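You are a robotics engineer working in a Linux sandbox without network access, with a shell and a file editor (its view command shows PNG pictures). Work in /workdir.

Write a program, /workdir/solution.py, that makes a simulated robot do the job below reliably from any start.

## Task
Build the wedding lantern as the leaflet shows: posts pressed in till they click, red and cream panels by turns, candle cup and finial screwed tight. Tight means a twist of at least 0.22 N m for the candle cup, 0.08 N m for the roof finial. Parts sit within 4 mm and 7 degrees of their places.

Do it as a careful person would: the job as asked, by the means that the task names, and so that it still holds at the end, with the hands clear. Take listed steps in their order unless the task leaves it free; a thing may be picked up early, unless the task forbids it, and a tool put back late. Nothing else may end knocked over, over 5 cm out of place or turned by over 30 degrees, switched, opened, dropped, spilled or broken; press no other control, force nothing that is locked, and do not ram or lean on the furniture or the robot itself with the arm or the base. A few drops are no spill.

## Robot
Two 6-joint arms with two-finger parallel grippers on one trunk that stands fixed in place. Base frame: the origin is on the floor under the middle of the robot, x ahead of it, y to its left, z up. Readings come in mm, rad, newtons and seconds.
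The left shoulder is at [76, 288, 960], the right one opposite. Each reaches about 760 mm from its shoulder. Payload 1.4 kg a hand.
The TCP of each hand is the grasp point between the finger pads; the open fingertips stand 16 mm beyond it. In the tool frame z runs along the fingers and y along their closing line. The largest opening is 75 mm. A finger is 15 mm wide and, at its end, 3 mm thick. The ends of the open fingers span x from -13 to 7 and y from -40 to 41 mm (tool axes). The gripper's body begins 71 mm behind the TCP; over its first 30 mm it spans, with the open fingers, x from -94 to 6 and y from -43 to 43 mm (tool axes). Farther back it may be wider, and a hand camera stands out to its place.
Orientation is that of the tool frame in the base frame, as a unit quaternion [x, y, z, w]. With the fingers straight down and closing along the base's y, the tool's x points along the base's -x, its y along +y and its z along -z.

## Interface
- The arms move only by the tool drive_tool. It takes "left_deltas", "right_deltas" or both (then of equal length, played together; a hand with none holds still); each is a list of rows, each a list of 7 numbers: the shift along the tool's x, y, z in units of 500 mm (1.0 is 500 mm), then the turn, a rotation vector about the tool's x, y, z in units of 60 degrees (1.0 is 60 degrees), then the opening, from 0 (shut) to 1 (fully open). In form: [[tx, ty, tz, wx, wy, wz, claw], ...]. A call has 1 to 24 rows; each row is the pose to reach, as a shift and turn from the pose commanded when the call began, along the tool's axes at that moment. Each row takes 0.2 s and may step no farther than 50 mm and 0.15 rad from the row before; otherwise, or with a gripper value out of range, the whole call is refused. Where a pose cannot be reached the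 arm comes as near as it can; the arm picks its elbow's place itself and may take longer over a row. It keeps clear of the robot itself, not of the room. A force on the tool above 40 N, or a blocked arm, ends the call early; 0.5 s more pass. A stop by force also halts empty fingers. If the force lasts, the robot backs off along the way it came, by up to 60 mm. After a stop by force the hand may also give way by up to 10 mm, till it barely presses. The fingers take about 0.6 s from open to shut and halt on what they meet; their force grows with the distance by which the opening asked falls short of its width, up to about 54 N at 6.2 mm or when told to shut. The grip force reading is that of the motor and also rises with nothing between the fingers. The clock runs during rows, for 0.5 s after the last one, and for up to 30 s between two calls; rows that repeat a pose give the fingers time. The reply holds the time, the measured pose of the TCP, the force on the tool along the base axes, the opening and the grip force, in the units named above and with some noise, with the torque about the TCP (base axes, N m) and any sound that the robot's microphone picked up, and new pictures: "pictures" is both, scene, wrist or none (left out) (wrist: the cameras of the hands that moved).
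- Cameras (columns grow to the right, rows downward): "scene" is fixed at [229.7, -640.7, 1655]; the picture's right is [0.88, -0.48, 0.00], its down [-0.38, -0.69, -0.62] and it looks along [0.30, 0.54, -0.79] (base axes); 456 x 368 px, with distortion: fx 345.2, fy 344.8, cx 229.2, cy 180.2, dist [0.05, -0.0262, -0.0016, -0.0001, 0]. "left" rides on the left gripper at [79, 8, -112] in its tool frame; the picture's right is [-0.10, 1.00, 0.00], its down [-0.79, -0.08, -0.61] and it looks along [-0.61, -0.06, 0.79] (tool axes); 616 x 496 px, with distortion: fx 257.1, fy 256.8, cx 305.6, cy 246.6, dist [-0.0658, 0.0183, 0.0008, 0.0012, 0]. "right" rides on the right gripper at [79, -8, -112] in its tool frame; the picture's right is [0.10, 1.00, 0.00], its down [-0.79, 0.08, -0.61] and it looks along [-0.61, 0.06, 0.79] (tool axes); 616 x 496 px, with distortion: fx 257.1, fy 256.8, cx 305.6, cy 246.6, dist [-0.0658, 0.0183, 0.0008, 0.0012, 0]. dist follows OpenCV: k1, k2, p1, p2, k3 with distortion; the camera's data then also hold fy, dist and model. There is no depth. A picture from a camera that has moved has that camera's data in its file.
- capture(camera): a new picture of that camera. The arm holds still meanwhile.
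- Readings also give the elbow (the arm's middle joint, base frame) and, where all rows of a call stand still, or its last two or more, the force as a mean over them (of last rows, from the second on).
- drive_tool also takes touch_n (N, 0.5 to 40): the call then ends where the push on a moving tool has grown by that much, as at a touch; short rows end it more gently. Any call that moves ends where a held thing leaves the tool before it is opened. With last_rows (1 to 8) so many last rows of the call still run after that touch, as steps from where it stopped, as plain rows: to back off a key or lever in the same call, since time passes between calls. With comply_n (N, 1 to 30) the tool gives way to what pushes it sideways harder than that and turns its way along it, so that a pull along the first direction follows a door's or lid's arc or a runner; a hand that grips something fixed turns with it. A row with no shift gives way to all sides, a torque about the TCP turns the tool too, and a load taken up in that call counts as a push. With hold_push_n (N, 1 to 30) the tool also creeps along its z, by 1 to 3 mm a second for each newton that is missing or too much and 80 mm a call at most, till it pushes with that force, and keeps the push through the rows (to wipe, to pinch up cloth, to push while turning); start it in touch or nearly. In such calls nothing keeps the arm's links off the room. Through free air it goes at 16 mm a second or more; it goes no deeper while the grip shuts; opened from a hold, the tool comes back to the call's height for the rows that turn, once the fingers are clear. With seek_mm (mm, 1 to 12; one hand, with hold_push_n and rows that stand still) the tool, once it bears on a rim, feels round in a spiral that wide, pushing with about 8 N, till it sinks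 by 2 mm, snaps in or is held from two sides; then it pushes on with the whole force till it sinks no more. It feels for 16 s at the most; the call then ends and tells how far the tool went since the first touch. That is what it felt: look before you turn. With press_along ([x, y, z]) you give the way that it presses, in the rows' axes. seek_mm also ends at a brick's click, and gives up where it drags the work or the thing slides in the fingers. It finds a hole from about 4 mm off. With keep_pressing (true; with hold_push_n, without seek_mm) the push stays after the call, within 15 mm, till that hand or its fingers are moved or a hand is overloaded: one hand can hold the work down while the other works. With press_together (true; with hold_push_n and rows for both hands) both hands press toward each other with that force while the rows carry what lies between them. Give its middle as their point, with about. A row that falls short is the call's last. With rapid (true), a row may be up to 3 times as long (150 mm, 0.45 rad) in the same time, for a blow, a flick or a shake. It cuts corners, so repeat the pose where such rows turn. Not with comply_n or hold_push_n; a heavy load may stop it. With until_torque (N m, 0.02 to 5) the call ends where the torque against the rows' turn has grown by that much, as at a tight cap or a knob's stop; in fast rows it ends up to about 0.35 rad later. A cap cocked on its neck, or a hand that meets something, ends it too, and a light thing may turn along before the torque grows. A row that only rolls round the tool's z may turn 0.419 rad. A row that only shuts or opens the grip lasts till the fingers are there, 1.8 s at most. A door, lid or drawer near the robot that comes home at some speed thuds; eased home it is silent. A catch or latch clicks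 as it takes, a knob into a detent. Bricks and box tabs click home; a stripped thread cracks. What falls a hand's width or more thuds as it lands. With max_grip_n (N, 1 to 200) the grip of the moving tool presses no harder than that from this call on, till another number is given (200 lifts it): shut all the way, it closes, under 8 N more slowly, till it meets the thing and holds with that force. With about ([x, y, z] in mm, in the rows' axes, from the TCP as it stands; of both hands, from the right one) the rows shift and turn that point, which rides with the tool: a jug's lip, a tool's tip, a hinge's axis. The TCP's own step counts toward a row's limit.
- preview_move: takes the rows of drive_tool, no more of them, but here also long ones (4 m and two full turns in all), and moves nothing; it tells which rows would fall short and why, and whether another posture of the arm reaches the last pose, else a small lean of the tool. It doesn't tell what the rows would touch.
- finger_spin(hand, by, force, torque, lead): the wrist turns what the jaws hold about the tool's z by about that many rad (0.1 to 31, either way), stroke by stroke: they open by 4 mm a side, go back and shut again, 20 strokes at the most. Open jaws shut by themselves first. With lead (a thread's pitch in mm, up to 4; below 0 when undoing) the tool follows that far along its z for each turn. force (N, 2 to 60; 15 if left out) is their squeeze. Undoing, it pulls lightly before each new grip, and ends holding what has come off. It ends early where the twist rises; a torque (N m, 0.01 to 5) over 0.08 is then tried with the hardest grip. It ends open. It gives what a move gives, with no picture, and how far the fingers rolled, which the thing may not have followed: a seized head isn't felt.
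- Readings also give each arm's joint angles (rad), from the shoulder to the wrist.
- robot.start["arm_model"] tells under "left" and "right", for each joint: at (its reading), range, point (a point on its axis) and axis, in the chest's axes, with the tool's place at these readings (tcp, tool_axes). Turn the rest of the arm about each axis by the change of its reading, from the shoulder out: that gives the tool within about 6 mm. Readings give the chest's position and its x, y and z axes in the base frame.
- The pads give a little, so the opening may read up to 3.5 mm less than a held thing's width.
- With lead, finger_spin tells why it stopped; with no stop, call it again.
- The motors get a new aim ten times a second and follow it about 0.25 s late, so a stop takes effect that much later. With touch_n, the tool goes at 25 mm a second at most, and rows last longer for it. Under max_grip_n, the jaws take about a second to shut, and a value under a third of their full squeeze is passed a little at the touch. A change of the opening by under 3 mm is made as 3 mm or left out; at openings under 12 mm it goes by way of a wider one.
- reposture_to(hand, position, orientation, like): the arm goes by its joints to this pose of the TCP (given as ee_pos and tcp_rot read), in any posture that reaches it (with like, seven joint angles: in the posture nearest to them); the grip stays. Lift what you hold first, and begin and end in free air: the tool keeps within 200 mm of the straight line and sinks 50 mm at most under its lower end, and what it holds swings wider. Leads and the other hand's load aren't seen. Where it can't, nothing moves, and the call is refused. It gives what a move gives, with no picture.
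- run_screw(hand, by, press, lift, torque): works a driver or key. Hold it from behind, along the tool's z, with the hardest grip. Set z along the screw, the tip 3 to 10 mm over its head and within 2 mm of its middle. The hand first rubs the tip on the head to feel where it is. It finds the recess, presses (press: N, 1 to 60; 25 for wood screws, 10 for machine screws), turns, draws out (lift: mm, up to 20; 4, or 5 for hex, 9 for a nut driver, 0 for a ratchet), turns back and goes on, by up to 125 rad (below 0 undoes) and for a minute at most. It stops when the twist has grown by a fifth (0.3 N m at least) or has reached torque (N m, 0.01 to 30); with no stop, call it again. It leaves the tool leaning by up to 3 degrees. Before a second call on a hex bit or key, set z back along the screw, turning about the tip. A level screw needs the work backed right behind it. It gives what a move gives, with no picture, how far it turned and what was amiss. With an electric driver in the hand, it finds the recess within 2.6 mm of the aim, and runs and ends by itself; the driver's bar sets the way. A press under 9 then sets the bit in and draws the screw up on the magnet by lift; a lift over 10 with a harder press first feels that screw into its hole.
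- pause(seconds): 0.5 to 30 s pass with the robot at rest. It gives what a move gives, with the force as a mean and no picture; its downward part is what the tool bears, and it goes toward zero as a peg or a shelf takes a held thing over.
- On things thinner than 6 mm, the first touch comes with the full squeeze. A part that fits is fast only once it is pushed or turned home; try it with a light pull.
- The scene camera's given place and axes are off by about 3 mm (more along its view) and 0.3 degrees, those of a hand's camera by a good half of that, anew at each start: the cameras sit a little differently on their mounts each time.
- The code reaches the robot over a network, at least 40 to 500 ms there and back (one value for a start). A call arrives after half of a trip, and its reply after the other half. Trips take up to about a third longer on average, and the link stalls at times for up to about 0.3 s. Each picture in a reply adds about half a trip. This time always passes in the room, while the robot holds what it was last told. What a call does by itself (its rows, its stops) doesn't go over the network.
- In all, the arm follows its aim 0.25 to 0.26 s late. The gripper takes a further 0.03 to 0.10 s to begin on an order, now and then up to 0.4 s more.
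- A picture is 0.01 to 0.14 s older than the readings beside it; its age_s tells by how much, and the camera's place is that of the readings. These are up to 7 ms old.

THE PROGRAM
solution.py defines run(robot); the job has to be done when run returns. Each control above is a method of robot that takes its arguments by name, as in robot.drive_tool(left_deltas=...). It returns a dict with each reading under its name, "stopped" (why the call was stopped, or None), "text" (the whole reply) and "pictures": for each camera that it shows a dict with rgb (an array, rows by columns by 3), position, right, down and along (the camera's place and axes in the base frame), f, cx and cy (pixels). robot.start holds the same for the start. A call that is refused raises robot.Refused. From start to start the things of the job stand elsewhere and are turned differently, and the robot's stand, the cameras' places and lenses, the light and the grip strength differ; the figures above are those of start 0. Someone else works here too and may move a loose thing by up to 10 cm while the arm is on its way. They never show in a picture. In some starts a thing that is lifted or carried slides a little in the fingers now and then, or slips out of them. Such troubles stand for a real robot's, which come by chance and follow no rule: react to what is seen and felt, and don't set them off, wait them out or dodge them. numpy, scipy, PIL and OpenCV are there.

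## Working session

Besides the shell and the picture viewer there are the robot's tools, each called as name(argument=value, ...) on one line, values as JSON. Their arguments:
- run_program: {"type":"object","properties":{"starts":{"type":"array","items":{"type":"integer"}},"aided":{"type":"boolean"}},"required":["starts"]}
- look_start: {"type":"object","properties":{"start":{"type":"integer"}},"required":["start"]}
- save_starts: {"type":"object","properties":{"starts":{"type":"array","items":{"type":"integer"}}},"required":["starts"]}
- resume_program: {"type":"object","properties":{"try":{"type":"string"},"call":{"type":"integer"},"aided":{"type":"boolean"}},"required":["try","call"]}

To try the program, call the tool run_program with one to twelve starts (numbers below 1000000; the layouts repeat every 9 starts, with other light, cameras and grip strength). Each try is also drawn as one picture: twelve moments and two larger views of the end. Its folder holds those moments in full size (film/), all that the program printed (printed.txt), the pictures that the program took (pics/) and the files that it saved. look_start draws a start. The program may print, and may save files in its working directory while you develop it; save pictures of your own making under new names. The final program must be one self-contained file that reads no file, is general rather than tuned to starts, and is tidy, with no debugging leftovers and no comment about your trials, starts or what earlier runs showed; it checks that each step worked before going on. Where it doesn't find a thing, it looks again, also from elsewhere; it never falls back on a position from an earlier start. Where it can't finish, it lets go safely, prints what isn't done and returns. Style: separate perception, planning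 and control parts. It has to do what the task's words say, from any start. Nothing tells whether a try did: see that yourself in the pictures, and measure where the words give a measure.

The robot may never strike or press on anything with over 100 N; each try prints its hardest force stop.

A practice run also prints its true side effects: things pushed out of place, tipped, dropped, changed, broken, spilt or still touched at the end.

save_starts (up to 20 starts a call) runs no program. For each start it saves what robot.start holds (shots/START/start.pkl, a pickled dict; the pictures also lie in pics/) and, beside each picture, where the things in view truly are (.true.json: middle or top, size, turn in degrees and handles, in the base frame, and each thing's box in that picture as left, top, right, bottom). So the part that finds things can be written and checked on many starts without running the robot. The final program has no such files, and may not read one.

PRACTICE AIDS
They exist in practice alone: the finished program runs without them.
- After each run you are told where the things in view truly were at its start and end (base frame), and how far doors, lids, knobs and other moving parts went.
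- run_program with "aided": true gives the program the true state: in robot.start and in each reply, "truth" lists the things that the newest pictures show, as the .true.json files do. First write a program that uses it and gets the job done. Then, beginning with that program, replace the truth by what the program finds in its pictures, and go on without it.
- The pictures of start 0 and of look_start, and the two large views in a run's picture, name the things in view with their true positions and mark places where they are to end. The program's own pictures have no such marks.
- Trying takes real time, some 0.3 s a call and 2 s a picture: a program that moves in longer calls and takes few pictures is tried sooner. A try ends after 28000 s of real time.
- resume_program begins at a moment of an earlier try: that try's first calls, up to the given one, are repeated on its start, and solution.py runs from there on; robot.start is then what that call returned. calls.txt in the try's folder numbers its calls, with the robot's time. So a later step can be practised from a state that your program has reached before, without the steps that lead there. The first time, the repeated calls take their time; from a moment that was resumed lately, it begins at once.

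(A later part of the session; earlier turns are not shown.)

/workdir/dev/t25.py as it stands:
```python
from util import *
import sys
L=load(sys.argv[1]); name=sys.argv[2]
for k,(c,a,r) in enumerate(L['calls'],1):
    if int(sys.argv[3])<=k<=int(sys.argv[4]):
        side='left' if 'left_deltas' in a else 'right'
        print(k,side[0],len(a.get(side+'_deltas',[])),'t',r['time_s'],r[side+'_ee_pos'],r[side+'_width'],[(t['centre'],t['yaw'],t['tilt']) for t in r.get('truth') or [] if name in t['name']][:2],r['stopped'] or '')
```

```bash
cd /workdir; cat src/g_job.py
```

```text
# ======================================================================================
# The job
# ======================================================================================

class Builder:
    """Carries out the leaflet's steps, each of which is checked and, if need be, tried again."""

    ATTEMPTS = 16

    def __init__(self, robot):
        self.robot, self.world = robot, World(robot.start)
        self.hands = {side: Hand(robot, self.world, side) for side in SIDES}
        self.failures = 0                   # of the present step
        self.refusals = collections.Counter()   # how often each part hasn't gone in
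        self.handlings = {}                 # how each part has been taken
        self.misholds = collections.Counter()   # how often each part has lain so in the fingers that it fell short
        self.watcher = None                 # the idle hand, while its camera watches the other one
        self.table = Table(View(self.world, "scene", robot.start["pictures"]["scene"]))

    def steps(self):
        world, step = self.world, functools.partial
        cup, finial = (world.cup, CUP, world.deck, level(z=HUB_TOP)), (world.finial, FINIAL, world.roof, level(z=ROOF_HUB_TOP))
        return [("finding the parts", self.survey),
                ("the deck", self.put_deck),
                ("the candle cup", step(self.screw_on, *cup)),
                ("the candle", step(self.install, world.candle, CANDLE, world.cup, level(z=CUP_FLOOR))),
                ("bringing the lantern within reach", self.draw_near),
                ("checking that the candle cup is tight", step(self.screw_on, *cup)),
                *[(post.name, step(self.put_post, post)) for post in world.posts],
                *[(panel.name, step(self.put_panel, index)) for index, panel in enumerate(world.panels)],
                ("the crown", step(self.install, world.crown, CROWN, world.deck, level(z=CROWN_SEAT))),
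                ("the roof", self.put_roof),
                ("the finial", step(self.screw_on, *finial))]

    def build(self):
        steps = self.steps()
        while steps and self.attempt(*steps[0]):
            steps.pop(0)
        self.let_go()
        print("Not done: " + ", ".join(name for name, _ in steps) if steps else "The lantern is built.")

    def attempt(self, name, action):
        for self.failures in range(self.ATTEMPTS):
            try:
                self.take_stock()
                action()
                return True
            except (Stuck, self.robot.Refused) as trouble:
                print(f"{name}: {trouble}")
        return False

    def take_stock(self):
        """Notes what has left the fingers, and lets go of what they hold badly or were only turning or sliding."""
        for hand in self.hands.values():
            if hand.opening == 0:
                width = hand.set_opening(0, hand.squeeze)
                if hand.load() and width < 1.5:
                    self.world.lose(hand.load())
                if not hand.load():
                    hand.set_opening(width + 16)
                if self.misholds[hand.load()] >= 2:
                    self.misholds[hand.load()] = 0
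                    self.put_back(hand.load())

    def let_go(self):
        """Puts down what the hands still hold, and takes them away."""
        for hand in self.hands.values():
            self.attempt(f"emptying the {hand.side} hand", lambda: hand.load() and self.put_back(hand.load()))
        for hand in self.hands.values():
            self.attempt(f"taking the {hand.side} hand away", lambda: hand.travel(rest_pose(hand.side)))

    def put_back(self, thing):
        """Puts a held thing into a free seat of the rack if it came from there, or else on the table."""
        how, rack = self.handlings[thing], self.world.rack
        self.make_way(self.hands[thing.parent.side])
        for other, used in self.handlings.items():
            if used is how and rack in other.haunts and other.parent is not rack:
                home = other.haunts[rack]
                back = dataclasses.replace(how, depth=RACK_TOP - home[2, 3], outside=0, rest=2)
                if can_bring(self.world, thing, back, rack.pose @ home):
                    return self.install(thing, back, rack, home)
        spots = list(plan_spots(self.world, self.table, thing, self.world.foot.place, thing.parent))
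        leans = np.outer((0, 8, -8, 15, -15), turn(Z * bearing(thing.parent.side, thing.place)) @ Y * DEG)
        self.set_aside(thing, how, (spot @ pose(turn(lean)) for lean in leans for spot in spots))

    # Finding things

    def outlooks(self, near=None):
        """Views of the table from one place after another, those nearest to a place first."""
        stands = list(OUTLOOKS)
        if near is not None:
            stands.sort(key=lambda stand: math.dist(stand[1][:3, 3], near))
        for side, tool in stands:
            hand = self.hands[side]
            self.make_way(hand)
            hand.travel(tool)
            yield hand.view()

    def survey(self):
        """Finds the large things roughly in the scene picture, and each small one in two views of the hands."""
        world = self.world
        view = View(world, "scene", self.robot.start["pictures"]["scene"])
        sightings = {thing: 2 * (thing.shape.radius > 50 and (thing.found or detect(view, thing))) for thing in world.loose}
        for thing in world.loose:
            thing.loosen(spread(0, 2 * bool(thing.shape.period), 14, 0))
        for count, view in enumerate(self.outlooks(), 1):
            seen = observe(view, world.loose)
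            for thing in world.loose:
                if seen.get(thing) is False:
                    world.mark(thing, False)
                    sightings[thing] = 0
                sightings[thing] += bool(seen.get(thing) if thing.found else detect(view, thing))
            if count >= 3 and min(sightings.values()) >= 2:
                return
        if not all(thing.found for thing in world.loose):
            raise Stuck("not found: " + ", ".join(thing.name for thing in world.loose if not thing.found))

    def find(self, *things):
        """Searches for those of these things that aren't where they were, first from where the hands are."""
        for thing in things:
            if not thing.found:
                self.search(thing.root)

    def search(self, thing):
        last, stands_alone = thing.place, self.world.load_of(thing) == [thing] and thing in self.world.loose
        hands = sorted(self.hands.values(), key=lambda hand: math.dist(hand.arm.place, last))
        for view in itertools.chain([hands[0].view()], self.outlooks(last)):
            observe(view)
            if stands_alone and (detect(view, thing, last, (160, 160)) or detect(view, thing)) or recognise(view, thing):
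                return
        raise Stuck(f"the {thing.name} isn't found")

    def give_up(self, thing):
        self.world.lose(thing)
        raise Stuck(f"the {thing.name} isn't where it was")

    def check(self, hand, thing):
        """Makes sure that a thing, and what it stands on, is still there."""
        seen = hand.look(thing)
        if seen.get(thing) is False:
            self.give_up(thing if any(map(seen.get, self.world.load_of(thing.root))) else thing.root)

    # Moving things

    def other(self, hand):
        return self.hands[SIDES[hand.side == "left"]]

    def views(self, hand):
        return [eye.view() for eye in (hand, self.watcher) if eye]

    def look(self, hand, *first):
        """The things that new pictures show where they are believed to be."""
        return {thing for view in self.views(hand) for thing, seen in observe(view, first).items() if seen}

    def make_way(self, hand):
        other, self.watcher = self.other(hand), None
        if math.dist(other.arm.place, rest_pose(other.side)[:3, 3]) > 40:
            other.travel(rest_pose(other.side))

    def reach_for(self, hand, thing, grip, how):
        """Brings the open fingers round a thing."""
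        self.make_way(hand)
        away = how.retreat(thing.pose @ grip)
        hand.travel(shifted(thing.pose @ grip, away), opening=how.opening)
        thing.root.loosen(spread(0, 0.5 * bool(thing.root.shape.period), 1.0, 0))
        self.check(hand, thing)
        hand.learn_lag()
        if how.sideways:
            hand.settle(shifted(thing.pose @ grip, away * [0.7, 0.7, 0]))
        hand.slide(shifted(thing.pose @ grip, away / 9), 8)
        hand.look(thing)
        hand.learn_lag()
        hand.settle(thing.pose @ grip)

    def pick(self, thing, how, goal, sides=SIDES):
        """Takes a thing in a grip that suits its goal, unless a hand has it, and tells which hand."""
        if thing.is_held:
            return self.hands[thing.parent.side]
        self.find(thing)
        side, grip = plan_transfer(self.world, thing, how, goal, sides)
        if side is None:
            if thing.parent is None:
                self.pass_on(thing, how, goal)
            raise Stuck(f"no grip takes the {thing.name} straight to its place")
        hand = self.hands[side]
        self.reach_for(hand, thing, grip, how)
        width = hand.set_opening(0, how.squeeze)
        if not -4.5 < width - how.width < 3:
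            hand.set_opening(how.opening)
            hand.slide(shifted(hand.arm.pose, Z * RISE), 8)
            raise Stuck(f"the fingers missed the {thing.name}")
        take_hold(hand.arm, thing, grip, how.rolls)
        self.handlings[thing], self.misholds[thing] = how, 0
        hand.slide(shifted(hand.arm.pose, Z * how.lift), 6)
        return hand

    def tool_over(self, thing, how, seat):
        """The best tool pose for holding a thing well over its seat."""
        tool = plan_putting(self.world, thing, how, seat)
        if tool is None:
            self.misholds[thing] += 1
            raise Stuck(f"the place of the {thing.name} is out of reach")
        return shifted(tool, how.approach(seat))

    def carry(self, hand, thing, how, seat):
        """Brings the held thing over its seat, and sees on the way how it now lies in the fingers."""
        tool = self.tool_over(thing, how, seat)
        if thing.shape.thin.any():
            end = thing.shape.cloud[thing.shape.cloud[:, 2] < 15]
            margins = np.vstack([apply(thing.mean, end[::4] + aside) for aside in ring(8, 0, 4)])
            tool = Room(self.world, hand.side).plain_view(tool, margins)
        hand.travel(tool, 22)
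        if (how.watched or self.failures) and not self.watcher:
            stand = plan_watch(self.world, self.other(hand).side, thing, nearest_seat(thing, seat))
            if stand is not None:
                self.other(hand).travel(stand)
                self.watcher = self.other(hand)
        views = self.views(hand)
        for view in views:
            observe(view, skipped=[thing])
        if not follow_slip(views, thing):
            raise Stuck(f"the {thing.name} doesn't show in the fingers")
        tool = self.tool_over(thing, how, seat)
        if math.dist(tool[:3, 3], hand.arm.place) > 8:
            hand.travel(tool, 15)

    def line_up(self, hand, thing, base, target, slack):
        """Holds a thing at a pose in the base's frame, by picture after picture."""
        for count in range(10):
            allow_for_slip(thing, 0.05 if thing.shape.thin.any() else 0.5)
            if self.look(hand, base, thing).isdisjoint(self.world.load_of(base.root)):
                self.give_up(base.root)
            hand.learn_lag()
            tool, tip = tool_for(thing, base.pose @ target), thing.mean[:3, 3]
            if hand.miss(hand.leant(tool, tip), tip) < slack * max(1, count / 4):
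                return
            hand.settle(tool, tip)
        raise Stuck(f"the {thing.name} doesn't line up")

    def offset_in_contact(self, hand, thing, base, seat):
        """The pose of a held thing against its seat while it may bear on something."""
        with self.world.belief.on_trial():
            hand.arm.allow_for_contact()
            allow_for_slip(thing, 1.5)
            self.look(hand, base, thing)
            offset = inverse(base.pose @ seat) @ thing.pose
        return offset

    def lower(self, hand, thing, how, base, seat):
        """Lets a lined-up thing down stage by stage, and tells its pose against the seat."""
        height = how.depth - 6
        while True:
            hand.slide(hand.leant(tool_for(thing, base.pose @ seat @ level(z=height)), thing.mean[:3, 3]), 2.5)
            offset = self.offset_in_contact(hand, thing, base, seat)
            if offset[2, 3] <= how.rest and height <= how.rest - 3.5:
                return offset
            if offset[2, 3] - height > 8 or hand.force()[2] > 8.5:
                self.refusals[thing] += 1
                raise Stuck(f"the {thing.name} doesn't go in")
            sunk = how.depth - offset[2, 3]
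            height = min(max(how.rest - 4.5, offset[2, 3] - sunk ** 2 / 2), height - 3) if sunk > 3 else height - 4

    def insert(self, hand, thing, how, base, seat):
        """Lets a held thing into its seat, and tells its pose against the seat."""
        forward = (base.pose @ seat)[:3, :3].T @ np.cross(hand.arm.pose[:3, 1], Z)
        aim = seat @ level(*(forward * how.ahead + SEARCH[self.refusals[thing] % len(SEARCH)]))
        hover = aim @ level(z=how.depth + 4)
        approach = [hover @ level(how.outside * share, 0, 2) for share in (1, 0.5) if how.outside]
        try:
            for count, target in enumerate(approach + [hover]):
                if count:
                    hand.settle(tool_for(thing, base.pose @ target), thing.mean[:3, 3])
                self.line_up(hand, thing, base, target, how.slack if target is hover else 1.5)
            return self.lower(hand, thing, how, base, aim)
        except Stuck:
            hand.trim = np.eye(4)
            hand.slide(shifted(hand.arm.pose, Z * max((base.pose @ hover)[2, 3] + 4 - thing.place[2], 0)), 3)
            hand.slide(shifted(hand.arm.pose, (base.pose @ seat)[:3, 0] * how.outside), 4)
            raise

    def bring(self, thing, how, base, seat, sides=SIDES):
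        """Takes a thing into its seat; tells the hand that still holds it, and its pose against the seat."""
        self.find(base)
        hand = self.pick(thing, how, base.pose @ seat, sides)
        self.carry(hand, thing, how, base.pose @ seat)
        hand.said, thing.haunts[base] = "", seat
        return hand, self.insert(hand, thing, how, base, seat)

    def release(self, hand, thing, how, base, where):
        """Lets go of a thing in its seat, and sees that it stays there."""
        thing.put(base, where, how.play)
        base.root.loosen(spread(0, 0.2, 0.3, 0))
        hand.set_opening(how.opening)
        hand.slide(shifted(hand.arm.pose, Z * RISE), 8)
        views = self.views(hand)
        for view in views:
            observe(view, [base], skipped=[thing])
        if thing in self.world.panels and follow_lean(views, thing) > PANEL_PROUD:
            thing.loosen(spread(1, 2, 2, 1))
            raise Stuck(f"the {thing.name} stands proud")
        if [track(view, [thing])[thing] for view in views].count(False) == len(views) and "snap" not in hand.said:
            self.give_up(thing)

    def install(self, thing, how, base, seat, sides=SIDES):
        self.find(base, thing)
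        if not sits(thing, base, seat):
            hand, offset = self.bring(thing, how, base, seat, sides)
            self.release(hand, thing, how, base, seat @ level(yaw=nearest_alike(thing.shape, yaw_of(offset), how.keyed)))

    def pass_on(self, thing, how, goal):
        """Puts a thing where a hand can take it to its goal."""
        arm = min(self.world.arms.values(), key=lambda arm: arm.reach(goal[:3, 3]))
        spots = plan_spots(self.world, self.table, thing, self.world.foot.place, arm)
        self.set_aside(thing, how, (spot for spot in spots if plan_transfer(self.world, thing, how, goal, start=spot)[0]))

    def set_aside(self, thing, how, spots):
        """Puts a thing down on the first of these spots that a hand can take it to."""
        spot = next((spot for spot in spots if can_bring(self.world, thing, how, spot)), None)
        if spot is None:
            self.misholds[thing] += 1
            raise Stuck(f"there is no free spot for the {thing.name}")
        hand = self.pick(thing, how, spot)
        self.carry(hand, thing, how, spot)
        hand.settle(tool_for(thing, spot @ level(z=3)), thing.mean[:3, 3])
        hand.slide(tool_for(thing, spot @ level(z=-6)), 3)
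        thing.put(None, level(*thing.place[:2], TABLE_Z, yaw_of(thing.pose)), spread(0.1, 2, 2, 0.2))
        hand.set_opening(how.opening)
        hand.slide(shifted(hand.arm.pose, Z * RISE), 8)
        hand.look(thing)

    # The leaflet's steps

    def put_deck(self):
        world = self.world
        yaw = corner_yaw(plan_site(world, self.table)) - yaw_of(world.foot.pose)
        self.install(world.deck, DECK, world.foot, level(z=FOOT_TOP, yaw=yaw))

    def draw_near(self):
        """Slides the lantern by its cup to where the arms reach all of it."""
        world = self.world
        self.find(*world.loose)
        site = plan_site(world, self.table)
        for overturn in (1, 1.5, 1.5, 1.5):         # the cup turns a little between the pads
            lacking = wrap(corner_yaw(site) - yaw_of(world.deck.pose), np.pi / 3)
            if math.dist(site, world.foot.place) < 8 and abs(lacking) < 7 * DEG:
                break
            for thing, how in ((world.finial, FINIAL), (world.roof, ROOF), (world.crown, CROWN)):
                if thing.is_held or in_the_way(thing, world.foot.place, site):
                    self.set_aside(thing, how, plan_spots(world, self.table, thing, site, world.arms["left"]))
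            self.drag(world.cup, CUP, level(*site, lacking * overturn) @ level(*-world.foot.place))

    def drag(self, handle, how, move):
        """Slides a thing over the table by one of its parts."""
        side, grip = plan_transfer(self.world, handle, how, move @ handle.pose)
        if side is None:
            raise Stuck(f"no grip reaches the {handle.name}")
        hand, thing = self.hands[side], handle.root
        self.reach_for(hand, handle, grip, how)
        reached = hand.arm.pose
        if how.sideways:
            hand.slide(scooped(reached), 8)
        if hand.set_opening(0, how.squeeze) < 1.5:
            raise Stuck(f"the fingers missed the {handle.name}")
        in_hand = inverse(hand.arm.pose) @ thing.pose
        try:
            hand.haul(move @ hand.arm.pose, 6.0 * (thing is self.world.foot))
        finally:
            end = hand.arm.pose @ in_hand
            thing.put(None, level(*end[:2, 3], TABLE_Z, yaw_of(end)), spread(0.1, 3, 5, 0.3))
            hand.set_opening(how.opening)
        if how.sideways:
            hand.slide(move @ reached, 8)
        hand.slide(shifted(hand.arm.pose, how.retreat(hand.arm.pose)), 8)
        hand.look(*self.world.load_of(thing))

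    def put_roof(self):
        roof, arm = self.world.roof, self.world.arms["left"]
        self.find(roof)
        if roof.parent is None and arm.reach(roof.place) > 700:
            self.drag(roof, EAVES, level(*turn(Z * bearing("left", roof.place)) @ X * (675 - arm.reach(roof.place))))
        self.install(roof, ROOF, self.world.crown, level(z=ROOF_SEAT))

    def put_post(self, post):
        """Presses a post into the farthest free hole within reach till it clicks."""
        deck = self.world.deck
        self.find(deck, post)
        taken = [other.place for other in self.world.posts if other.parent is deck and other is not post]
        holes = [hole for hole in map(hole_pose, range(6)) if all(math.dist((deck.pose @ hole)[:3, 3], place) > 20 for place in taken)]
        holes.sort(key=lambda hole: -self.world.arms["right"].reach((deck.pose @ hole)[:3, 3]))
        hole = next((hole for hole in holes if can_bring(self.world, post, POST, deck.pose @ hole, ["right"])), holes[0])
        hand, _ = self.bring(post, POST, deck, hole, ["right"])
        for force in (8, 15, 21, 25, 28):
            if "snap" not in hand.said:
                hand.press(hand.leant(tool_for(post, deck.pose @ hole), post.mean[:3, 3]), force, post.place)
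        if "snap" not in hand.said:
            hand.slide(tool_for(post, deck.pose @ hole @ level(z=POST.depth + 8)), 3)
            raise Stuck(f"the {post.name} doesn't click")
        self.release(hand, post, POST, deck, hole)

    def put_panel(self, index):
        """Fills a slot with the first panel of its colour that the hand can take there."""
        deck, panels = self.world.deck, self.world.panels
        slot = plan_slots(deck)[index]
        for other in range(index, index // 3 * 3 + 3) if panels[index].parent is self.world.rack else ():
            if can_bring(self.world, panels[other], PANEL, deck.pose @ slot, ["right"]):
                panels[index], panels[other] = panels[other], panels[index]
                break
        self.install(panels[index], PANEL, deck, slot, ["right"])

    def screw_on(self, thing, how, base, seat):
        """Sets a part on its thread, unless it is there, and turns it stroke by stroke till it is tight."""
        self.find(base, thing)
        if thing.parent is not base:
            hand, offset = self.bring(thing, how, base, seat)
            axis = (base.pose @ seat)[:3, 3]
            with contextlib.suppress(Stuck):
                hand.sweep([level(*axis, -angle) @ level(*-axis) @ shifted(hand.arm.pose, -Z) for angle in np.arange(5, 35, 5) * DEG])
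            self.release(hand, thing, how, base, seat @ level(z=offset[2, 3]))
        side, first, last, pitch = plan_stroke(self.world, thing, how)
        hand, middle = self.hands[side], (first + last) / 2

        def grips(start, end, step=7.9 * DEG, sunk=0.0):
            headings = np.linspace(start, end, int(np.ceil(abs(end - start) / step)) + 1)
            return [grip_pose(thing.place + Z * (how.height - sunk), heading, pitch) for heading in headings]

        self.reach_for(hand, thing, inverse(thing.pose) @ grips(middle, middle)[0], how)
        hand.sweep(grips(middle, first))
        heights, tight = [], False
        while not tight:
            heights.append((inverse(seat) @ thing.mean)[2, 3])
            if len(heights) > 9 and heights[-9] - heights[-1] < 0.5:
                thing.attach(None)
                raise Stuck(f"the thread of the {thing.name} doesn't catch")
            if heights[-1] > how.loose:
                for _ in range(1 + (heights[-1] > how.loose + 1)):
                    hand.stroke(grips(first, last, sunk=1.0)[1:])
            else:
                hand.set_opening(0)
                tight = hand.wind(grips(first, last, 5 * DEG, 1.0)[1:], how.torque)
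                hand.set_opening(how.opening)
                hand.sweep(grips(last, first) * (not tight))
            if not tight:
                thing.loosen(spread(0.1, 0, 0.1, 0.4))
                base.root.loosen(spread(0, 2, 2.5, 0))
                hand.look(base, thing)
                hand.learn_lag()
                hand.settle(grips(first, first)[0])
        thing.put(base, seat, spread(0.2, 0, 0.2, 0.2))
        base.root.loosen(spread(0, 4, 3, 0))
        hand.slide(grips(middle, middle)[0], 30)
        hand.slide(shifted(hand.arm.pose, Z * RISE), 8)
        if hand.look(base, thing).get(base) is False:
            self.world.lose(base.root)


def run(robot):
    Builder(robot).build()
```

```bash
cd /workdir/dev; export OMP_NUM_THREADS=1; cat show.py | head -40; python3 t25.py 030.57 'candle cup' 48 100 | cut -c1-200
```

```text
from util import *
import argparse
a=argparse.ArgumentParser(); a.add_argument('run'); a.add_argument('n',nargs='+',type=int); a.add_argument('-c',type=int,default=2); a.add_argument('-s',type=float,default=1.25); a.add_argument('-k',type=int,nargs=4); a.add_argument('-r',action='store_true'); a.add_argument('-p',action='store_true'); a.add_argument('-z'); a.add_argument('-w',type=int,default=100); a.add_argument('-g',type=float,default=.8)
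a=a.parse_args(); L=load(a.run); ims=[]
for n in a.n:
    v=at(L,n,a.r)
    if a.r: print(n,{t.name:s for t,s in v.seen.items() if s is not None})
    if a.p: Outline.__len__=lambda s:0
    im=overlay(v,scale=a.s,gamma=a.g); k=a.k
    if a.z:
        nm,_,z=a.z.partition('@'); t=[t for t in v.world.things if t.name.startswith(nm)][0]; c=v.pixels(apply(t.pose,t.shape.middle if not z else Z*float(z)))
        if v.name!='scene': c=np.array([615,495])-c
        k=np.maximum([c[0]-a.w,c[1]-a.w,c[0]+a.w,c[1]+a.w],0)
    if k is not None: x0,y0,x1,y1=(np.array(k)*a.s).astype(int); im=im[y0:y1,x0:x1].copy()
    ims.append(label(im,n))
grid(ims,a.c)
48 r 1 t 83.4 [461.4, 1.3, 804.3] 56.3 [([465.0, -1.0, 754.0], -86.0, 0)] 
49 r 4 t 85.0 [458.7, 4.6, 778.5] 56.3 [([465.0, -1.0, 754.0], -86.0, 0)] 
50 r 1 t 85.8 [458.7, 4.6, 778.6] 56.3 [([465.0, -1.0, 754.0], -86.0, 0)] 
51 r 1 t 86.9 [459.1, 4.0, 775.9] 56.3 [([465.0, -1.0, 754.0], -86.0, 0)] 
52 r 1 t 88.3 [459.4, 3.9, 775.5] 38.1 [([464.0, -1.0, 755.0], -86.0, 0)] 
53 r 4 t 89.7 [458.2, 2.9, 793.1] 38.1 [([463.0, -2.0, 771.0], -86.0, 0)] 
54 r 17 t 93.2 [551.0, -79.4, 858.9] 0.0 [([480.0, 14.0, 754.0], 148.0, 180)] stopped in row 15 (right hand): the held thing left the tool; the commanded pose is now the measured one
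55 r 1 t 94.0 [550.9, -79.3, 858.8] 0.0 [] 
56 r 1 t 95.0 [550.9, -79.3, 858.8] 16.0 [] 
57 r 1 t 95.7 [550.9, -79.3, 858.8] 16.0 [] 
58 r 0 t 97.7 [550.9, -79.3, 858.8] 16.0 [] 
59 r 7 t 99.7 [474.9, -57.7, 943.8] 16.0 [] 
60 r 1 t 100.5 [474.9, -57.8, 943.7] 16.0 [] 
61 r 16 t 105.5 [368.5, -350.8, 1001.8] 16.0 [] 
62 l 17 t 109.5 [455.0, 35.1, 936.3] 75.0 [] 
63 l 1 t 110.3 [455.0, 35.1, 936.3] 75.0 [] 
64 l 17 t 115.4 [363.5, 352.6, 998.5] 75.0 [] 
65 r 1 t 116.3 [367.3, -350.8, 1001.8] 56.0 [] 
66 r 22 t 121.3 [466.6, 20.7, 802.9] 56.0 [] 
67 r 1 t 122.1 [466.7, 21.0, 803.0] 56.0 [] 
68 r 4 t 123.8 [464.7, 17.3, 778.7] 56.0 [] 
69 r 1 t 124.6 [464.0, 16.5, 777.9] 56.0 [] 
70 r 2 t 125.9 [463.1, 15.2, 773.8] 56.0 [] 
71 r 1 t 127.1 [464.1, 15.1, 774.9] 0.0 [] 
72 r 1 t 128.2 [463.3, 14.6, 773.7] 55.8 [] 
73 r 4 t 129.6 [462.6, 14.4, 800.5] 55.8 [] 
74 r 2 t 130.8 [463.2, 14.4, 800.9] 55.8 [] 
75 r 1 t 131.6 [463.2, 14.4, 800.9] 55.8 [] 
76 r 1 t 132.7 [463.2, 14.4, 800.9] 55.8 [] 
77 r 21 t 138.8 [367.6, -350.4, 1001.4] 55.8 [] 
78 l 17 t 142.8 [452.9, 35.3, 937.7] 75.0 [] 
79 l 1 t 143.5 [452.8, 35.3, 937.7] 75.0 [] 
80 l 17 t 148.9 [363.8, 352.7, 998.8] 75.0 [] 
81 r 23 t 154.1 [493.4, 34.3, 803.3] 55.8 [] 
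82 r 1 t 154.9 [493.0, 34.8, 803.3] 55.8 [] 
83 r 4 t 156.6 [492.8, 30.4, 778.1] 55.8 [] 
84 r 1 t 157.4 [492.8, 30.4, 778.2] 55.8 [] 
85 r 1 t 158.4 [493.4, 30.4, 774.3] 55.8 [] 
86 r 1 t 159.9 [493.6, 29.3, 773.8] 34.9 [([509.0, 32.0, 755.0], 127.0, 180)] 
87 r 1 t 160.9 [493.6, 29.3, 773.8] 55.8 [] 
88 r 4 t 162.2 [493.4, 29.9, 800.1] 55.8 [] 
89 r 2 t 163.5 [493.6, 29.6, 801.0] 55.8 [] 
90 r 1 t 164.3 [493.6, 29.6, 801.0] 55.8 [] 
91 r 3 t 165.7 [493.6, 28.8, 779.5] 55.8 [] 
92 r 1 t 166.5 [493.6, 28.8, 779.7] 55.8 [] 
93 r 2 t 167.8 [493.3, 30.5, 775.3] 55.8 [] 
94 r 1 t 169.2 [493.1, 29.7, 773.1] 0.0 [([538.0, 52.0, 754.0], 175.0, 180)] 
95 r 1 t 170.3 [493.6, 30.5, 774.5] 55.5 [([538.0, 52.0, 754.0], 175.0, 180)] 
96 r 4 t 171.7 [494.1, 29.9, 800.9] 55.5 [([538.0, 52.0, 754.0], 175.0, 180)] 
97 r 2 t 173.0 [491.9, 32.9, 801.1] 55.5 [([538.0, 52.0, 754.0], 175.0, 180)] 
98 r 1 t 173.8 [491.9, 33.0, 801.2] 55.5 [([538.0, 52.0, 754.0], 175.0, 180)] 
99 r 1 t 174.8 [491.9, 33.0, 801.2] 55.5 [([538.0, 52.0, 754.0], 175.0, 180)] 
100 r 23 t 181.3 [367.7, -353.8, 1001.5] 55.5 [([538.0, 52.0, 754.0], 175.0, 180)] 
```

```bash
cd /workdir/dev; export OMP_NUM_THREADS=1; python3 show.py 030.57 50 67 69 75
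```

```text
(no output)
```

View /workdir/view/a.png

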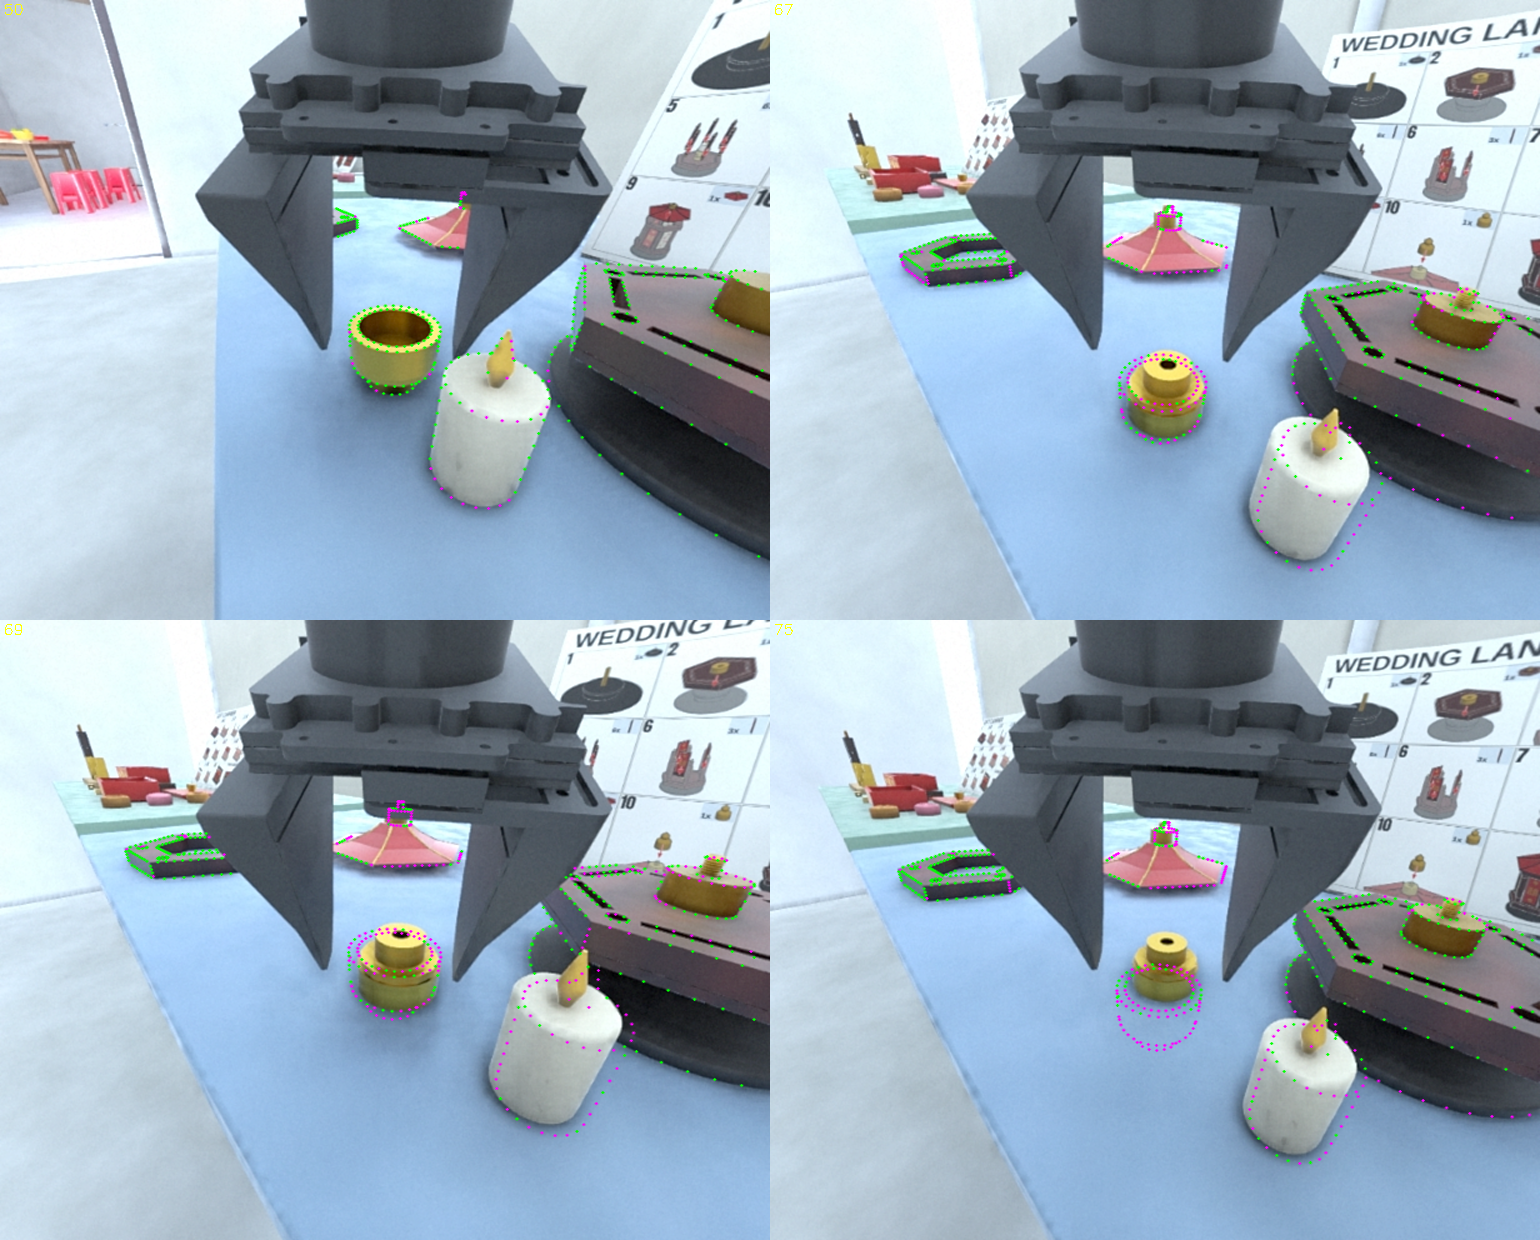

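```bash
cd /workdir; cat src/a_geometry.py src/b_shapes.py
```

```text
"""Builds the wedding lantern: deck, candle cup, candle, posts, panels, crown, roof and finial.

The readings of the arms are off by degrees, so one Kalman filter holds the errors of the
arms and cameras together with the poses of all parts, and every picture refines it by fitting
the parts' edges. Units are mm, rad and N. Poses are 4 x 4 matrices; twists are (turn, shift).
"""
import collections
import contextlib
import dataclasses
import functools
import itertools
import math

import cv2
import numpy as np
from scipy.linalg import block_diag
from scipy.sparse.csgraph import dijkstra
from scipy.spatial import ConvexHull
from scipy.spatial.transform import Rotation

# ======================================================================================
# Geometry
# ======================================================================================

DEG = np.pi / 180
X, Y, Z = np.eye(3)


def turn(vector):
    """The rotation matrix of a rotation vector."""
    return cv2.Rodrigues(np.asarray(vector, float))[0]


def turn_vector(matrix):
    return Rotation.from_matrix(matrix[:3, :3]).as_rotvec()


def pose(rotation=np.eye(3), place=(0, 0, 0)):
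    result = np.eye(4)
    result[:3, :3], result[:3, 3] = rotation, place
    return result


def level(x=0.0, y=0.0, z=0.0, yaw=0.0):
    """An upright pose."""
    return pose(turn(Z * yaw), (x, y, z))


def shifted(start, shift):
    return pose(start[:3, :3], start[:3, 3] + shift)


def inverse(transform):
    back = transform[:3, :3].T
    return pose(back, -back @ transform[:3, 3])


def apply(transform, points):
    return np.asarray(points, float) @ transform[:3, :3].T + transform[:3, 3]


def adjoint(transform):
    """Carries a twist from the axes of a pose to those of its parent."""
    rotation = transform[:3, :3]
    result = np.zeros((6, 6))
    result[:3, :3] = result[3:, 3:] = rotation
    result[3:, :3] = np.cross(transform[:3, 3], rotation.T).T
    return result


def between(first, second, share):
    """The pose at a share of the straight way from one pose to another."""
    rotation = turn(turn_vector(first)) @ turn(turn_vector(inverse(first) @ second) * share)
    return pose(rotation, first[:3, 3] + (second - first)[:3, 3] * share)


def unit(vectors):
    return vectors / np.maximum(np.linalg.norm(vectors, axis=-1, keepdims=True), 1e-12)


def wrap(angle, period=2 * np.pi):
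    return (angle + period / 2) % period - period / 2


def yaw_of(transform):
    return np.arctan2(transform[1, 0], transform[0, 0])


def tilt_of(transform):
    return np.arccos(np.clip(transform[2, 2], -1, 1))


def ring(radius, z, count=20):
    angles = np.arange(count) * 2 * np.pi / count
    return np.c_[radius * np.cos(angles), radius * np.sin(angles), np.full(count, float(z))]


def box(xs, ys, zs):
    return np.array(list(itertools.product(xs, ys, zs)), float)


# ======================================================================================
# Arm kinematics
# ======================================================================================

SIDES = ("left", "right")
SHOULDER = {"left": np.array([60.0, 300, 960]), "right": np.array([60.0, -300, 960])}
MIRROR = {"left": -1, "right": 1}
JOINT_LOW = np.array([-2.583, -1.536, 0.45, -1.536, 0.035, -2.059])
JOINT_HIGH = np.array([3.019, 2.059, 3.054, 1.536, 3.107, 2.059])
SHOULDER_STEP, UPPER_ARM, FOREARM, WRIST_STEP = 20.0, 264.0, (245.0, 60.0), 74.0
TCP_FROM_WRIST = np.array([44.0, 0, 166.3])
TOOL_IN_FLANGE = turn(Y * np.pi / 2)
PAD = np.array([0.0, 0, 9])                             # the point of the pads that is put on a thing
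FULL_OPENING = 75.0
STIFFNESS = np.array([250, 250, 250, 10, 10, 10.0])     # of the joints, N m per rad


def joint_frames(side, angles):
    """The frames of the six joints and of the tool, and the joints' axes."""
    mirror = MIRROR[side]
    chain = ((SHOULDER[side], Z * mirror, 0), (X * SHOULDER_STEP, Y, 0),
             (Z * UPPER_ARM, Y, np.pi / 2), ((FOREARM[0], 0, FOREARM[1]), Y, 0),
             (X * WRIST_STEP, -Z * mirror, np.pi / 2), ((0, 0, 0), X * mirror, 0))
    frame, frames, axes = np.eye(4), [], []
    for (step, axis, zero), angle in zip(chain, angles):
        frame = frame @ pose(turn(axis * (angle - zero)), step)
        frames.append(frame)
        axes.append(frame[:3, :3] @ axis)
    frames.append(frame @ pose(TOOL_IN_FLANGE, TOOL_IN_FLANGE @ TCP_FROM_WRIST))
    return np.array(frames), np.array(axes)


def tool_pose(side, angles):
    return joint_frames(side, angles)[0][-1]


def joint_angles(side, tool):
    """The elbow-up joint angles for a tool pose, or None where it is too far away."""
    mirror = MIRROR[side]
    wrist = apply(tool, -TCP_FROM_WRIST) - SHOULDER[side]
    azimuth = np.arctan2(wrist[1], wrist[0])
    flange = turn(-Z * azimuth) @ tool[:3, :3] @ TOOL_IN_FLANGE.T
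    dip = np.arctan2(-flange[2, 0], flange[0, 0])
    swing = np.arcsin(np.clip(flange[1, 0], -1, 1))
    rest = (turn(Y * dip) @ turn(Z * swing)).T @ flange
    out = np.hypot(wrist[0], wrist[1]) - SHOULDER_STEP - WRIST_STEP * np.cos(dip)
    up = wrist[2] + WRIST_STEP * np.sin(dip)
    forearm = np.hypot(*FOREARM)
    cosine = (out ** 2 + up ** 2 - UPPER_ARM ** 2 - forearm ** 2) / (2 * UPPER_ARM * forearm)
    if abs(cosine) > 1:
        return None
    bend = np.arccos(cosine)
    lean = np.arctan2(out, up) - np.arctan2(forearm * np.sin(bend), UPPER_ARM + forearm * cosine)
    elbow = bend + np.arctan2(FOREARM[1], FOREARM[0])
    return np.array([mirror * azimuth, lean, elbow, dip - lean - elbow + np.pi / 2,
                     np.pi / 2 - mirror * swing, mirror * np.arctan2(rest[2, 1], rest[1, 1])])


def joint_margin(angles):
    """How far the nearest joint is from its limit."""
    if angles is None:
        return -1.0
    return min((angles - JOINT_LOW).min(), (JOINT_HIGH - angles).min())


def pushing(side, tool, force, point):
    """The command that makes the soft joints push with a force at a point while the tool stays put."""
    angles = joint_angles(side, tool)
    if angles is None:
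        return tool
    frames, axes = joint_frames(side, angles)
    torques = (np.cross(point - frames[:6, :3, 3], force) * axes).sum(1) / 1000
    return tool_pose(side, np.clip(angles + torques / STIFFNESS, JOINT_LOW, JOINT_HIGH))


def hand_pose(place, heading, pitch):
    """A tool pose with a level closing line and the fingers pitched from down toward a heading."""
    return pose(turn(Z * heading) @ turn(Y * (np.pi - pitch)), place)


def bearing(side, place):
    """The direction from a shoulder to a place."""
    return np.arctan2(place[1] - SHOULDER[side][1], place[0] - SHOULDER[side][0])


# ======================================================================================
# Shapes of the parts and of the robot
# ======================================================================================

TABLE_Z = 740.0
FOOT_TOP, STUD_TOP = 30.0, 71.0
DECK_TOP, HUB_TOP, HOLE_RING, SLOT_RING = 18.0, 33.0, 58.0, 50.23
CUP_TOP, CUP_FLOOR = 29.0, 15.0
POST_FOOT, POST_SHOULDER, POST_TOP = 12.0, 116.5, 128.0
PANEL_TOP, SLOT_DEPTH = 116.0, 13.0
CROWN_SEAT, CROWN_TOP = 123.5, 16.0
ROOF_SEAT, ROOF_HUB_TOP, ROOF_STUD_TOP = 7.5, 55.5, 64.0
RACK_TOP = 26.0


class Shape:
    """What a thing looks like (edges, outlines of cones, coloured spots) and the room it takes."""

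    def __init__(self, period=0.0, thin=np.zeros(3)):
        self.period = period            # the turn after which it looks the same; 0 if round
        self.thin = thin                # the axes along which it is too thin for its size to tell its distance
        self.edges, self.faces, self.cones, self.spots, self.solids = [], [], [], [], []
        self.cloud, self.middle, self.radius = np.zeros((0, 3)), np.zeros(3), 0.0

    def line(self, start, end, count, dark=False, faint=False):
        """A straight edge. Dark: its left side, seen from above, is the darker. Faint: it may not show."""
        start, end = np.array(start, float), np.array(end, float)
        for share in np.arange(1, count + 1) / (count + 1):
            self.edges.append(np.r_[start + share * (end - start), unit(end - start), dark, faint])
        return self

    def loop(self, corners, count, **kind):
        for start, end in zip(corners, np.roll(corners, -1, 0)):
            self.line(start, end, count, **kind)
        return self

    def sided(self, middle, normal, least, marks):
        """Edges that show only where the cosine between a normal and the way to the eye exceeds a least value."""
        self.faces.append((middle, normal, least, marks.edges))
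        return self

    def face(self, corners, counts):
        """A bright, flat patch in a dark frame; its corners run clockwise as seen from its front."""
        patch = Shape()
        for start, end, count in zip(corners, np.roll(corners, -1, 0), counts):
            patch.line(start, end, count, dark=True)
        return self.sided(corners.mean(0), unit(np.cross(corners[2] - corners[1], corners[1] - corners[0])), 0.2, patch)

    def circle(self, radius, z, count, middle=(0, 0), dark=False, faint=False):
        for x, y, _ in ring(1, 0, count):
            self.edges.append([middle[0] + radius * x, middle[1] + radius * y, z, -y, x, 0, dark, faint])
        return self

    def brink(self, radius, z, count):
        """The top edge of a plain disc, which shows only on its far side."""
        for outward in ring(1, 0, count):
            point, way = outward * radius + Z * z, np.cross(Z, outward)
            self.sided(point, -outward, -0.05, Shape().line(point - way, point + way, 1))
        return self

    def uprights(self, corners, height, count):
        """The upright edges of a plate, which show only from the side."""
        for corner in corners:
            self.sided(corner, -Z, -0.5, Shape().line(corner, corner + Z * height, count, faint=True))
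        return self

    def cone(self, low_radius, low, high_radius, high, count):
        self.cones.append((low_radius, low, high_radius, high, count))
        sides = 12 if max(low_radius, high_radius) < 8 else 24
        return self.solid(np.r_[ring(low_radius, low, sides), ring(high_radius, high, sides)])

    def solid(self, corners):
        """A convex body, kept as its planes and as points along its ridges."""
        corners = np.array(corners, float)
        hull = ConvexHull(corners)
        self.solids.append(np.unique(np.round(hull.equations, 5), axis=0))
        points = [corners]
        for face, (triangle, others) in enumerate(zip(hull.simplices, hull.neighbors)):
            for corner, other in enumerate(others):
                if other > face and hull.equations[face, :3] @ hull.equations[other, :3] < 0.999:
                    start, end = corners[np.delete(triangle, corner)]
                    points.append(np.linspace(start, end, int(np.linalg.norm(end - start) / 8) + 2))
        cloud = np.vstack([self.cloud] + points)
        self.cloud = cloud[np.unique(np.round(cloud / 3), axis=0, return_index=True)[1]]
        self.middle = (cloud.min(0) + cloud.max(0)) / 2
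        self.radius = np.linalg.norm(cloud - self.middle, axis=1).max()
        return self

    def paint(self, colour, points):
        """Spots that show a colour from wherever the thing is seen."""
        self.spots.append((colour, np.array(points, float).reshape(-1, 3)))
        return self

    def outline(self, eye):
        """Rows of point, direction, dark and faint for the edges as seen from a place."""
        rows = list(self.edges)
        for middle, normal, least, edges in self.faces:
            rows += edges if unit(eye - middle) @ normal > least else []
        for low_radius, low, high_radius, high, count in self.cones:
            slope = (high_radius - low_radius) / (high - low)
            cosine = (low_radius + slope * (eye[2] - low)) / max(np.hypot(eye[0], eye[1]), 1e-6)
            for sign in (-1, 1) if abs(cosine) < 1 else ():
                angle = np.arctan2(eye[1], eye[0]) + sign * np.arccos(cosine)
                outward = np.array([np.cos(angle), np.sin(angle), 0])
                start, end = outward * low_radius + Z * low, outward * high_radius + Z * high
                rows += Shape().line(start, end, count).edges
        return np.array(rows)

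    def hides(self, eye, points, grown, spare):
        """Which points lie behind this shape, grown a little, by more than a spare distance."""
        lengths = np.linalg.norm(points - eye, axis=1)
        rays = (points - eye) / lengths[:, None]
        hidden = np.zeros(len(points), bool)
        near = np.linalg.norm(np.cross(rays, self.middle - eye), axis=1) < self.radius + grown
        for planes in self.solids if near.any() else ():
            slopes = rays[near] @ planes[:, :3].T
            cuts = (grown - planes[:, :3] @ eye - planes[:, 3]) / np.where(slopes, slopes, 1e-9)
            enters = np.where(slopes < 0, cuts, 0).max(1)
            leaves = np.where(slopes >= 0, cuts, np.inf).min(1)
            hidden[near] |= (enters < leaves) & (enters < lengths[near] - spare)
        return hidden

    def distance(self, points, limit):
        """The least distance of the points from this shape, up to a limit; below 0 inside it."""
        points = points[np.linalg.norm(points - self.middle, axis=1) < self.radius + limit]
        if not len(points):
            return limit
        return min([limit] + [(points @ planes[:, :3].T + planes[:, 3]).max(1).min()
                              for planes in self.solids])


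def foot_shape():
    shape = Shape().brink(68, 5, 48).circle(68, 0, 48)
    shape.solid(np.r_[ring(67.8, 0, 48), ring(67.8, 5, 48), ring(28, 12, 48)]).cone(28, 12, 23, 21, 0)
    shape.brink(34, FOOT_TOP, 32).circle(34, 26, 32, faint=True).cone(23, 21, 34, 26, 0).cone(34, 26, 34, FOOT_TOP, 0)
    shape.cone(3.9, FOOT_TOP, 3.9, STUD_TOP, 8).circle(3.9, STUD_TOP, 8).circle(3.9, FOOT_TOP, 8)
    shape.paint("grey", ring(60, 5, 12)).paint("grey", ring(22, FOOT_TOP, 6))
    return shape.paint("brass", [Z * 45, Z * 60]).paint("table", ring(84, 0, 12))


def deck_shape():
    shape = Shape(np.pi / 3).loop(ring(74, DECK_TOP, 6), 10).loop(ring(74, 0.3, 6), 8)
    shape.uprights(ring(74, 0, 6), DECK_TOP, 5).solid(np.r_[ring(74, 0, 6), ring(74, DECK_TOP, 6)])
    for index, hole in enumerate(ring(HOLE_RING, 0, 6)):
        slot = apply(slot_pose(index), box((-2.8, 2.8), (-20.5, 20.5), [SLOT_DEPTH]))
        marks = Shape().line(slot[2], slot[3], 6, dark=True).line(slot[1], slot[0], 6, dark=True)
        shape.sided(hole + Z * DECK_TOP, Z, 0.2, marks.circle(4.4, DECK_TOP, 8, hole, dark=True))
    shape.circle(16.2, HUB_TOP, 24).circle(16.2, DECK_TOP, 24).circle(4.4, HUB_TOP, 8, dark=True)
    shape.cone(16.2, DECK_TOP, 16.2, HUB_TOP, 3)
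    shape.paint("dark wood", ring(58, DECK_TOP, 12)).paint("dark wood", ring(38, DECK_TOP, 6))
    return shape.paint("brass", ring(10, HUB_TOP, 6)).paint("table", ring(92, 0, 12))


def hole_pose(index):
    """Where a post sits in the deck."""
    return level(yaw=index * np.pi / 3) @ level(HOLE_RING, 0, DECK_TOP - POST_FOOT + 0.5)


def slot_pose(index):
    """Where a panel sits in the deck; its x points outward."""
    return level(yaw=(index + 0.5) * np.pi / 3) @ level(SLOT_RING, 0, DECK_TOP - SLOT_DEPTH)


def cup_shape():
    shape = Shape().circle(20, CUP_TOP, 32).circle(16.2, CUP_TOP, 32, faint=True).circle(19, 11, 32, faint=True)
    shape.cone(19.8, 17, 19.9, CUP_TOP, 4).cone(19, 11, 19.8, 17, 1).circle(12, 0, 20).cone(12, 0, 12, 11, 2)
    shape.paint("brass", ring(18, CUP_TOP, 10)).paint("brass", Z * 18)
    return shape.paint("table", ring(36, 14, 8))


def candle_shape():
    shape = Shape().circle(15.5, 0, 24).circle(15.2, 38.2, 24).cone(15.5, 0, 15.5, 38, 6)
    shape.cone(1.8, 38, 3.8, 45, 1).cone(3.8, 45, 0.5, 56, 3)
    shape.paint("white", np.r_[ring(9, 10, 4), ring(9, 24, 4)])
    return shape.paint("table", ring(40, 15, 8))


def finial_shape():
    shape = Shape().circle(12, 0, 24).circle(12, 15, 24, faint=True).cone(12, 0, 12, 15, 5)
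    shape.cone(12, 15, 4, 20, 0).cone(4, 20, 7, 26, 0).cone(7, 26, 5.4, 29.5, 1).cone(5.4, 29.5, 0.5, 34.6, 2)
    shape.paint("brass", ring(7, 9, 6)).paint("brass", Z * 22)
    return shape.paint("table", ring(24, 6, 8))


def post_shape():
    shape = Shape(thin=X + Y).cone(2, 0, 3.9, 4, 2).cone(3.9, 4, 3.9, POST_FOOT, 3).circle(2, 0.2, 12)
    shape.cone(6.4, POST_FOOT, 6.4, 25, 3).cone(6.3, 25, 6.4, 46, 3).cone(6.45, 46, 6.45, POST_SHOULDER, 10)
    shape.circle(6.4, POST_FOOT - 0.3, 16).circle(6.4, 27.4, 12, faint=True).circle(6.45, POST_SHOULDER, 12)
    shape.cone(3.4, POST_SHOULDER, 3.4, 122.5, 1).cone(3.4, 122.5, 1.1, POST_TOP, 2).circle(1.1, POST_TOP, 6)
    return shape.paint("dark wood", np.outer(np.linspace(25, 105, 6), Z))


def panel_shape(colour):
    corners = box((-2.5, 2.5), (-20, 20), (0, PANEL_TOP))
    shape = Shape(np.pi, thin=X).solid(corners).loop(corners[[1, 5, 7, 3]], 5).loop(corners[[0, 4, 6, 2]], 5)
    for low in (0, 2, 4, 6):
        shape.line(corners[low], corners[low + 1], 12)
    for yaw in (0, np.pi):
        shape.face(apply(level(yaw=yaw), box([2.5], (-17, 17), (18.55, 110.6))[[0, 1, 3, 2]]), (18, 8, 18, 8))
    return shape.paint(colour, box([0], (-10, 10), (35, 55, 80, 100)))


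def crown_shape():
    outer, inner = ring(74, 0, 6), ring(46.3, 0, 6)
    shape = Shape(np.pi / 3).loop(outer, 8).loop(outer + Z * CROWN_TOP, 10)
    shape.loop(inner, 5).loop(inner + Z * CROWN_TOP, 8).uprights(outer, CROWN_TOP, 4)
    for index, hole in enumerate(ring(HOLE_RING, 0, 6)):
        shape.circle(4.3, CROWN_TOP, 8, hole, dark=True)
        wall = np.r_[outer[[index - 1, index]], inner[[index - 1, index]]]
        shape.solid(np.r_[wall, wall + Z * CROWN_TOP])
    shape.paint("dark wood", ring(56, 12, 12)).paint("table", ring(14, 8, 5))
    return shape.paint("table", ring(92, 0, 12))


def roof_shape():
    rim, eaves, waist, neck = ring(84, 9, 6), ring(84, 12.5, 6), ring(46, 22, 6), ring(15, 40, 6)
    shape = Shape(np.pi / 3).loop(eaves, 10).solid(np.r_[rim, eaves, waist]).solid(np.r_[waist, neck])
    shape.circle(12.8, ROOF_HUB_TOP, 20).circle(12.8, 40, 20).cone(12.8, 40, 12.8, ROOF_HUB_TOP, 4)
    shape.cone(3, ROOF_HUB_TOP, 3, ROOF_STUD_TOP, 2).circle(3, ROOF_STUD_TOP, 8)
    shape.solid(np.r_[ring(44, 0, 6), ring(44, 9, 6)])
    shape.paint("red", ring(62, 17, 13)).paint("red", ring(38, 26, 7))
    return shape.paint("brass", ring(5, 50, 3)).paint("table", ring(98, 4, 12))


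def rack_shape():
    corners = box((-155, 155), (-60, 60), (0, RACK_TOP))
    shape = Shape(2 * np.pi).solid(corners).loop(corners[[1, 5, 7, 3]], 14).loop(corners[[0, 4, 6, 2]], 10)
    for low in (0, 2, 4, 6):
        shape.line(corners[low], corners[low + 1], 2)
    shape.paint("light wood", box(np.linspace(-148, 148, 9), (-53, 10, 54), [RACK_TOP]))
    shape.paint("table", box(np.linspace(-140, 140, 5), (-85, 85), [10]))
    shape.paint("table", box((-180, 180), (-40, 0, 40), [10]))
    for index in range(6):
        shape.paint("dark wood", apply(post_in_rack(index), [Z * 90]))
        shape.paint("red" if index < 3 else "white", apply(panel_in_rack(index), [Z * 95]))
    return shape


def post_in_rack(index):
    return level(54 * index - 135, 44, RACK_TOP - POST_FOOT)


def panel_in_rack(index):
    return level(54 * index - 135, -27, 5)


@functools.cache
def gripper_shape(width):
    """The fingers at an opening, the gripper's body and its camera, in the tool frame."""
    shape = Shape()
    finger = np.array([[5, 0, 16], [-5, 0, 16], [5, 3, 16], [-5, 3, 16], [-20, 0, 0], [8, 8, -5],
                       [7, 0, -66], [7, 23, -60], [-42, 0, -42], [-42, 12, -42]], float)
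    root = box((-44, 7), (0, 22), (-78, -60))
    for sign in (-1, 1):
        for part in (finger, root):
            shape.solid((part + Y * width / 2) * [1, sign, 1])
    shape.solid(box((-94, 6), (-44, 44), (-101, -71)))
    return shape.solid(np.r_[ring(34, -101, 12), ring(34, -190, 12)] - X * TCP_FROM_WRIST[0])


CAMERA_SHAPE = Shape().solid(box((68, 108), (-28, 28), (-142, -106))).solid(box((-10, 80), (-14, 14), (-160, -130)))
LINK_SHAPES = {1: Shape().solid(box((-42, 42), (-42, 42), (-40, UPPER_ARM + 40))),
               2: Shape().solid(box((-40, FOREARM[0] + 35), (-40, 40), (-10, FOREARM[1] + 40))),
               3: Shape().solid(box((-35, WRIST_STEP + 38), (-45, 45), (-45, 75)))}
```

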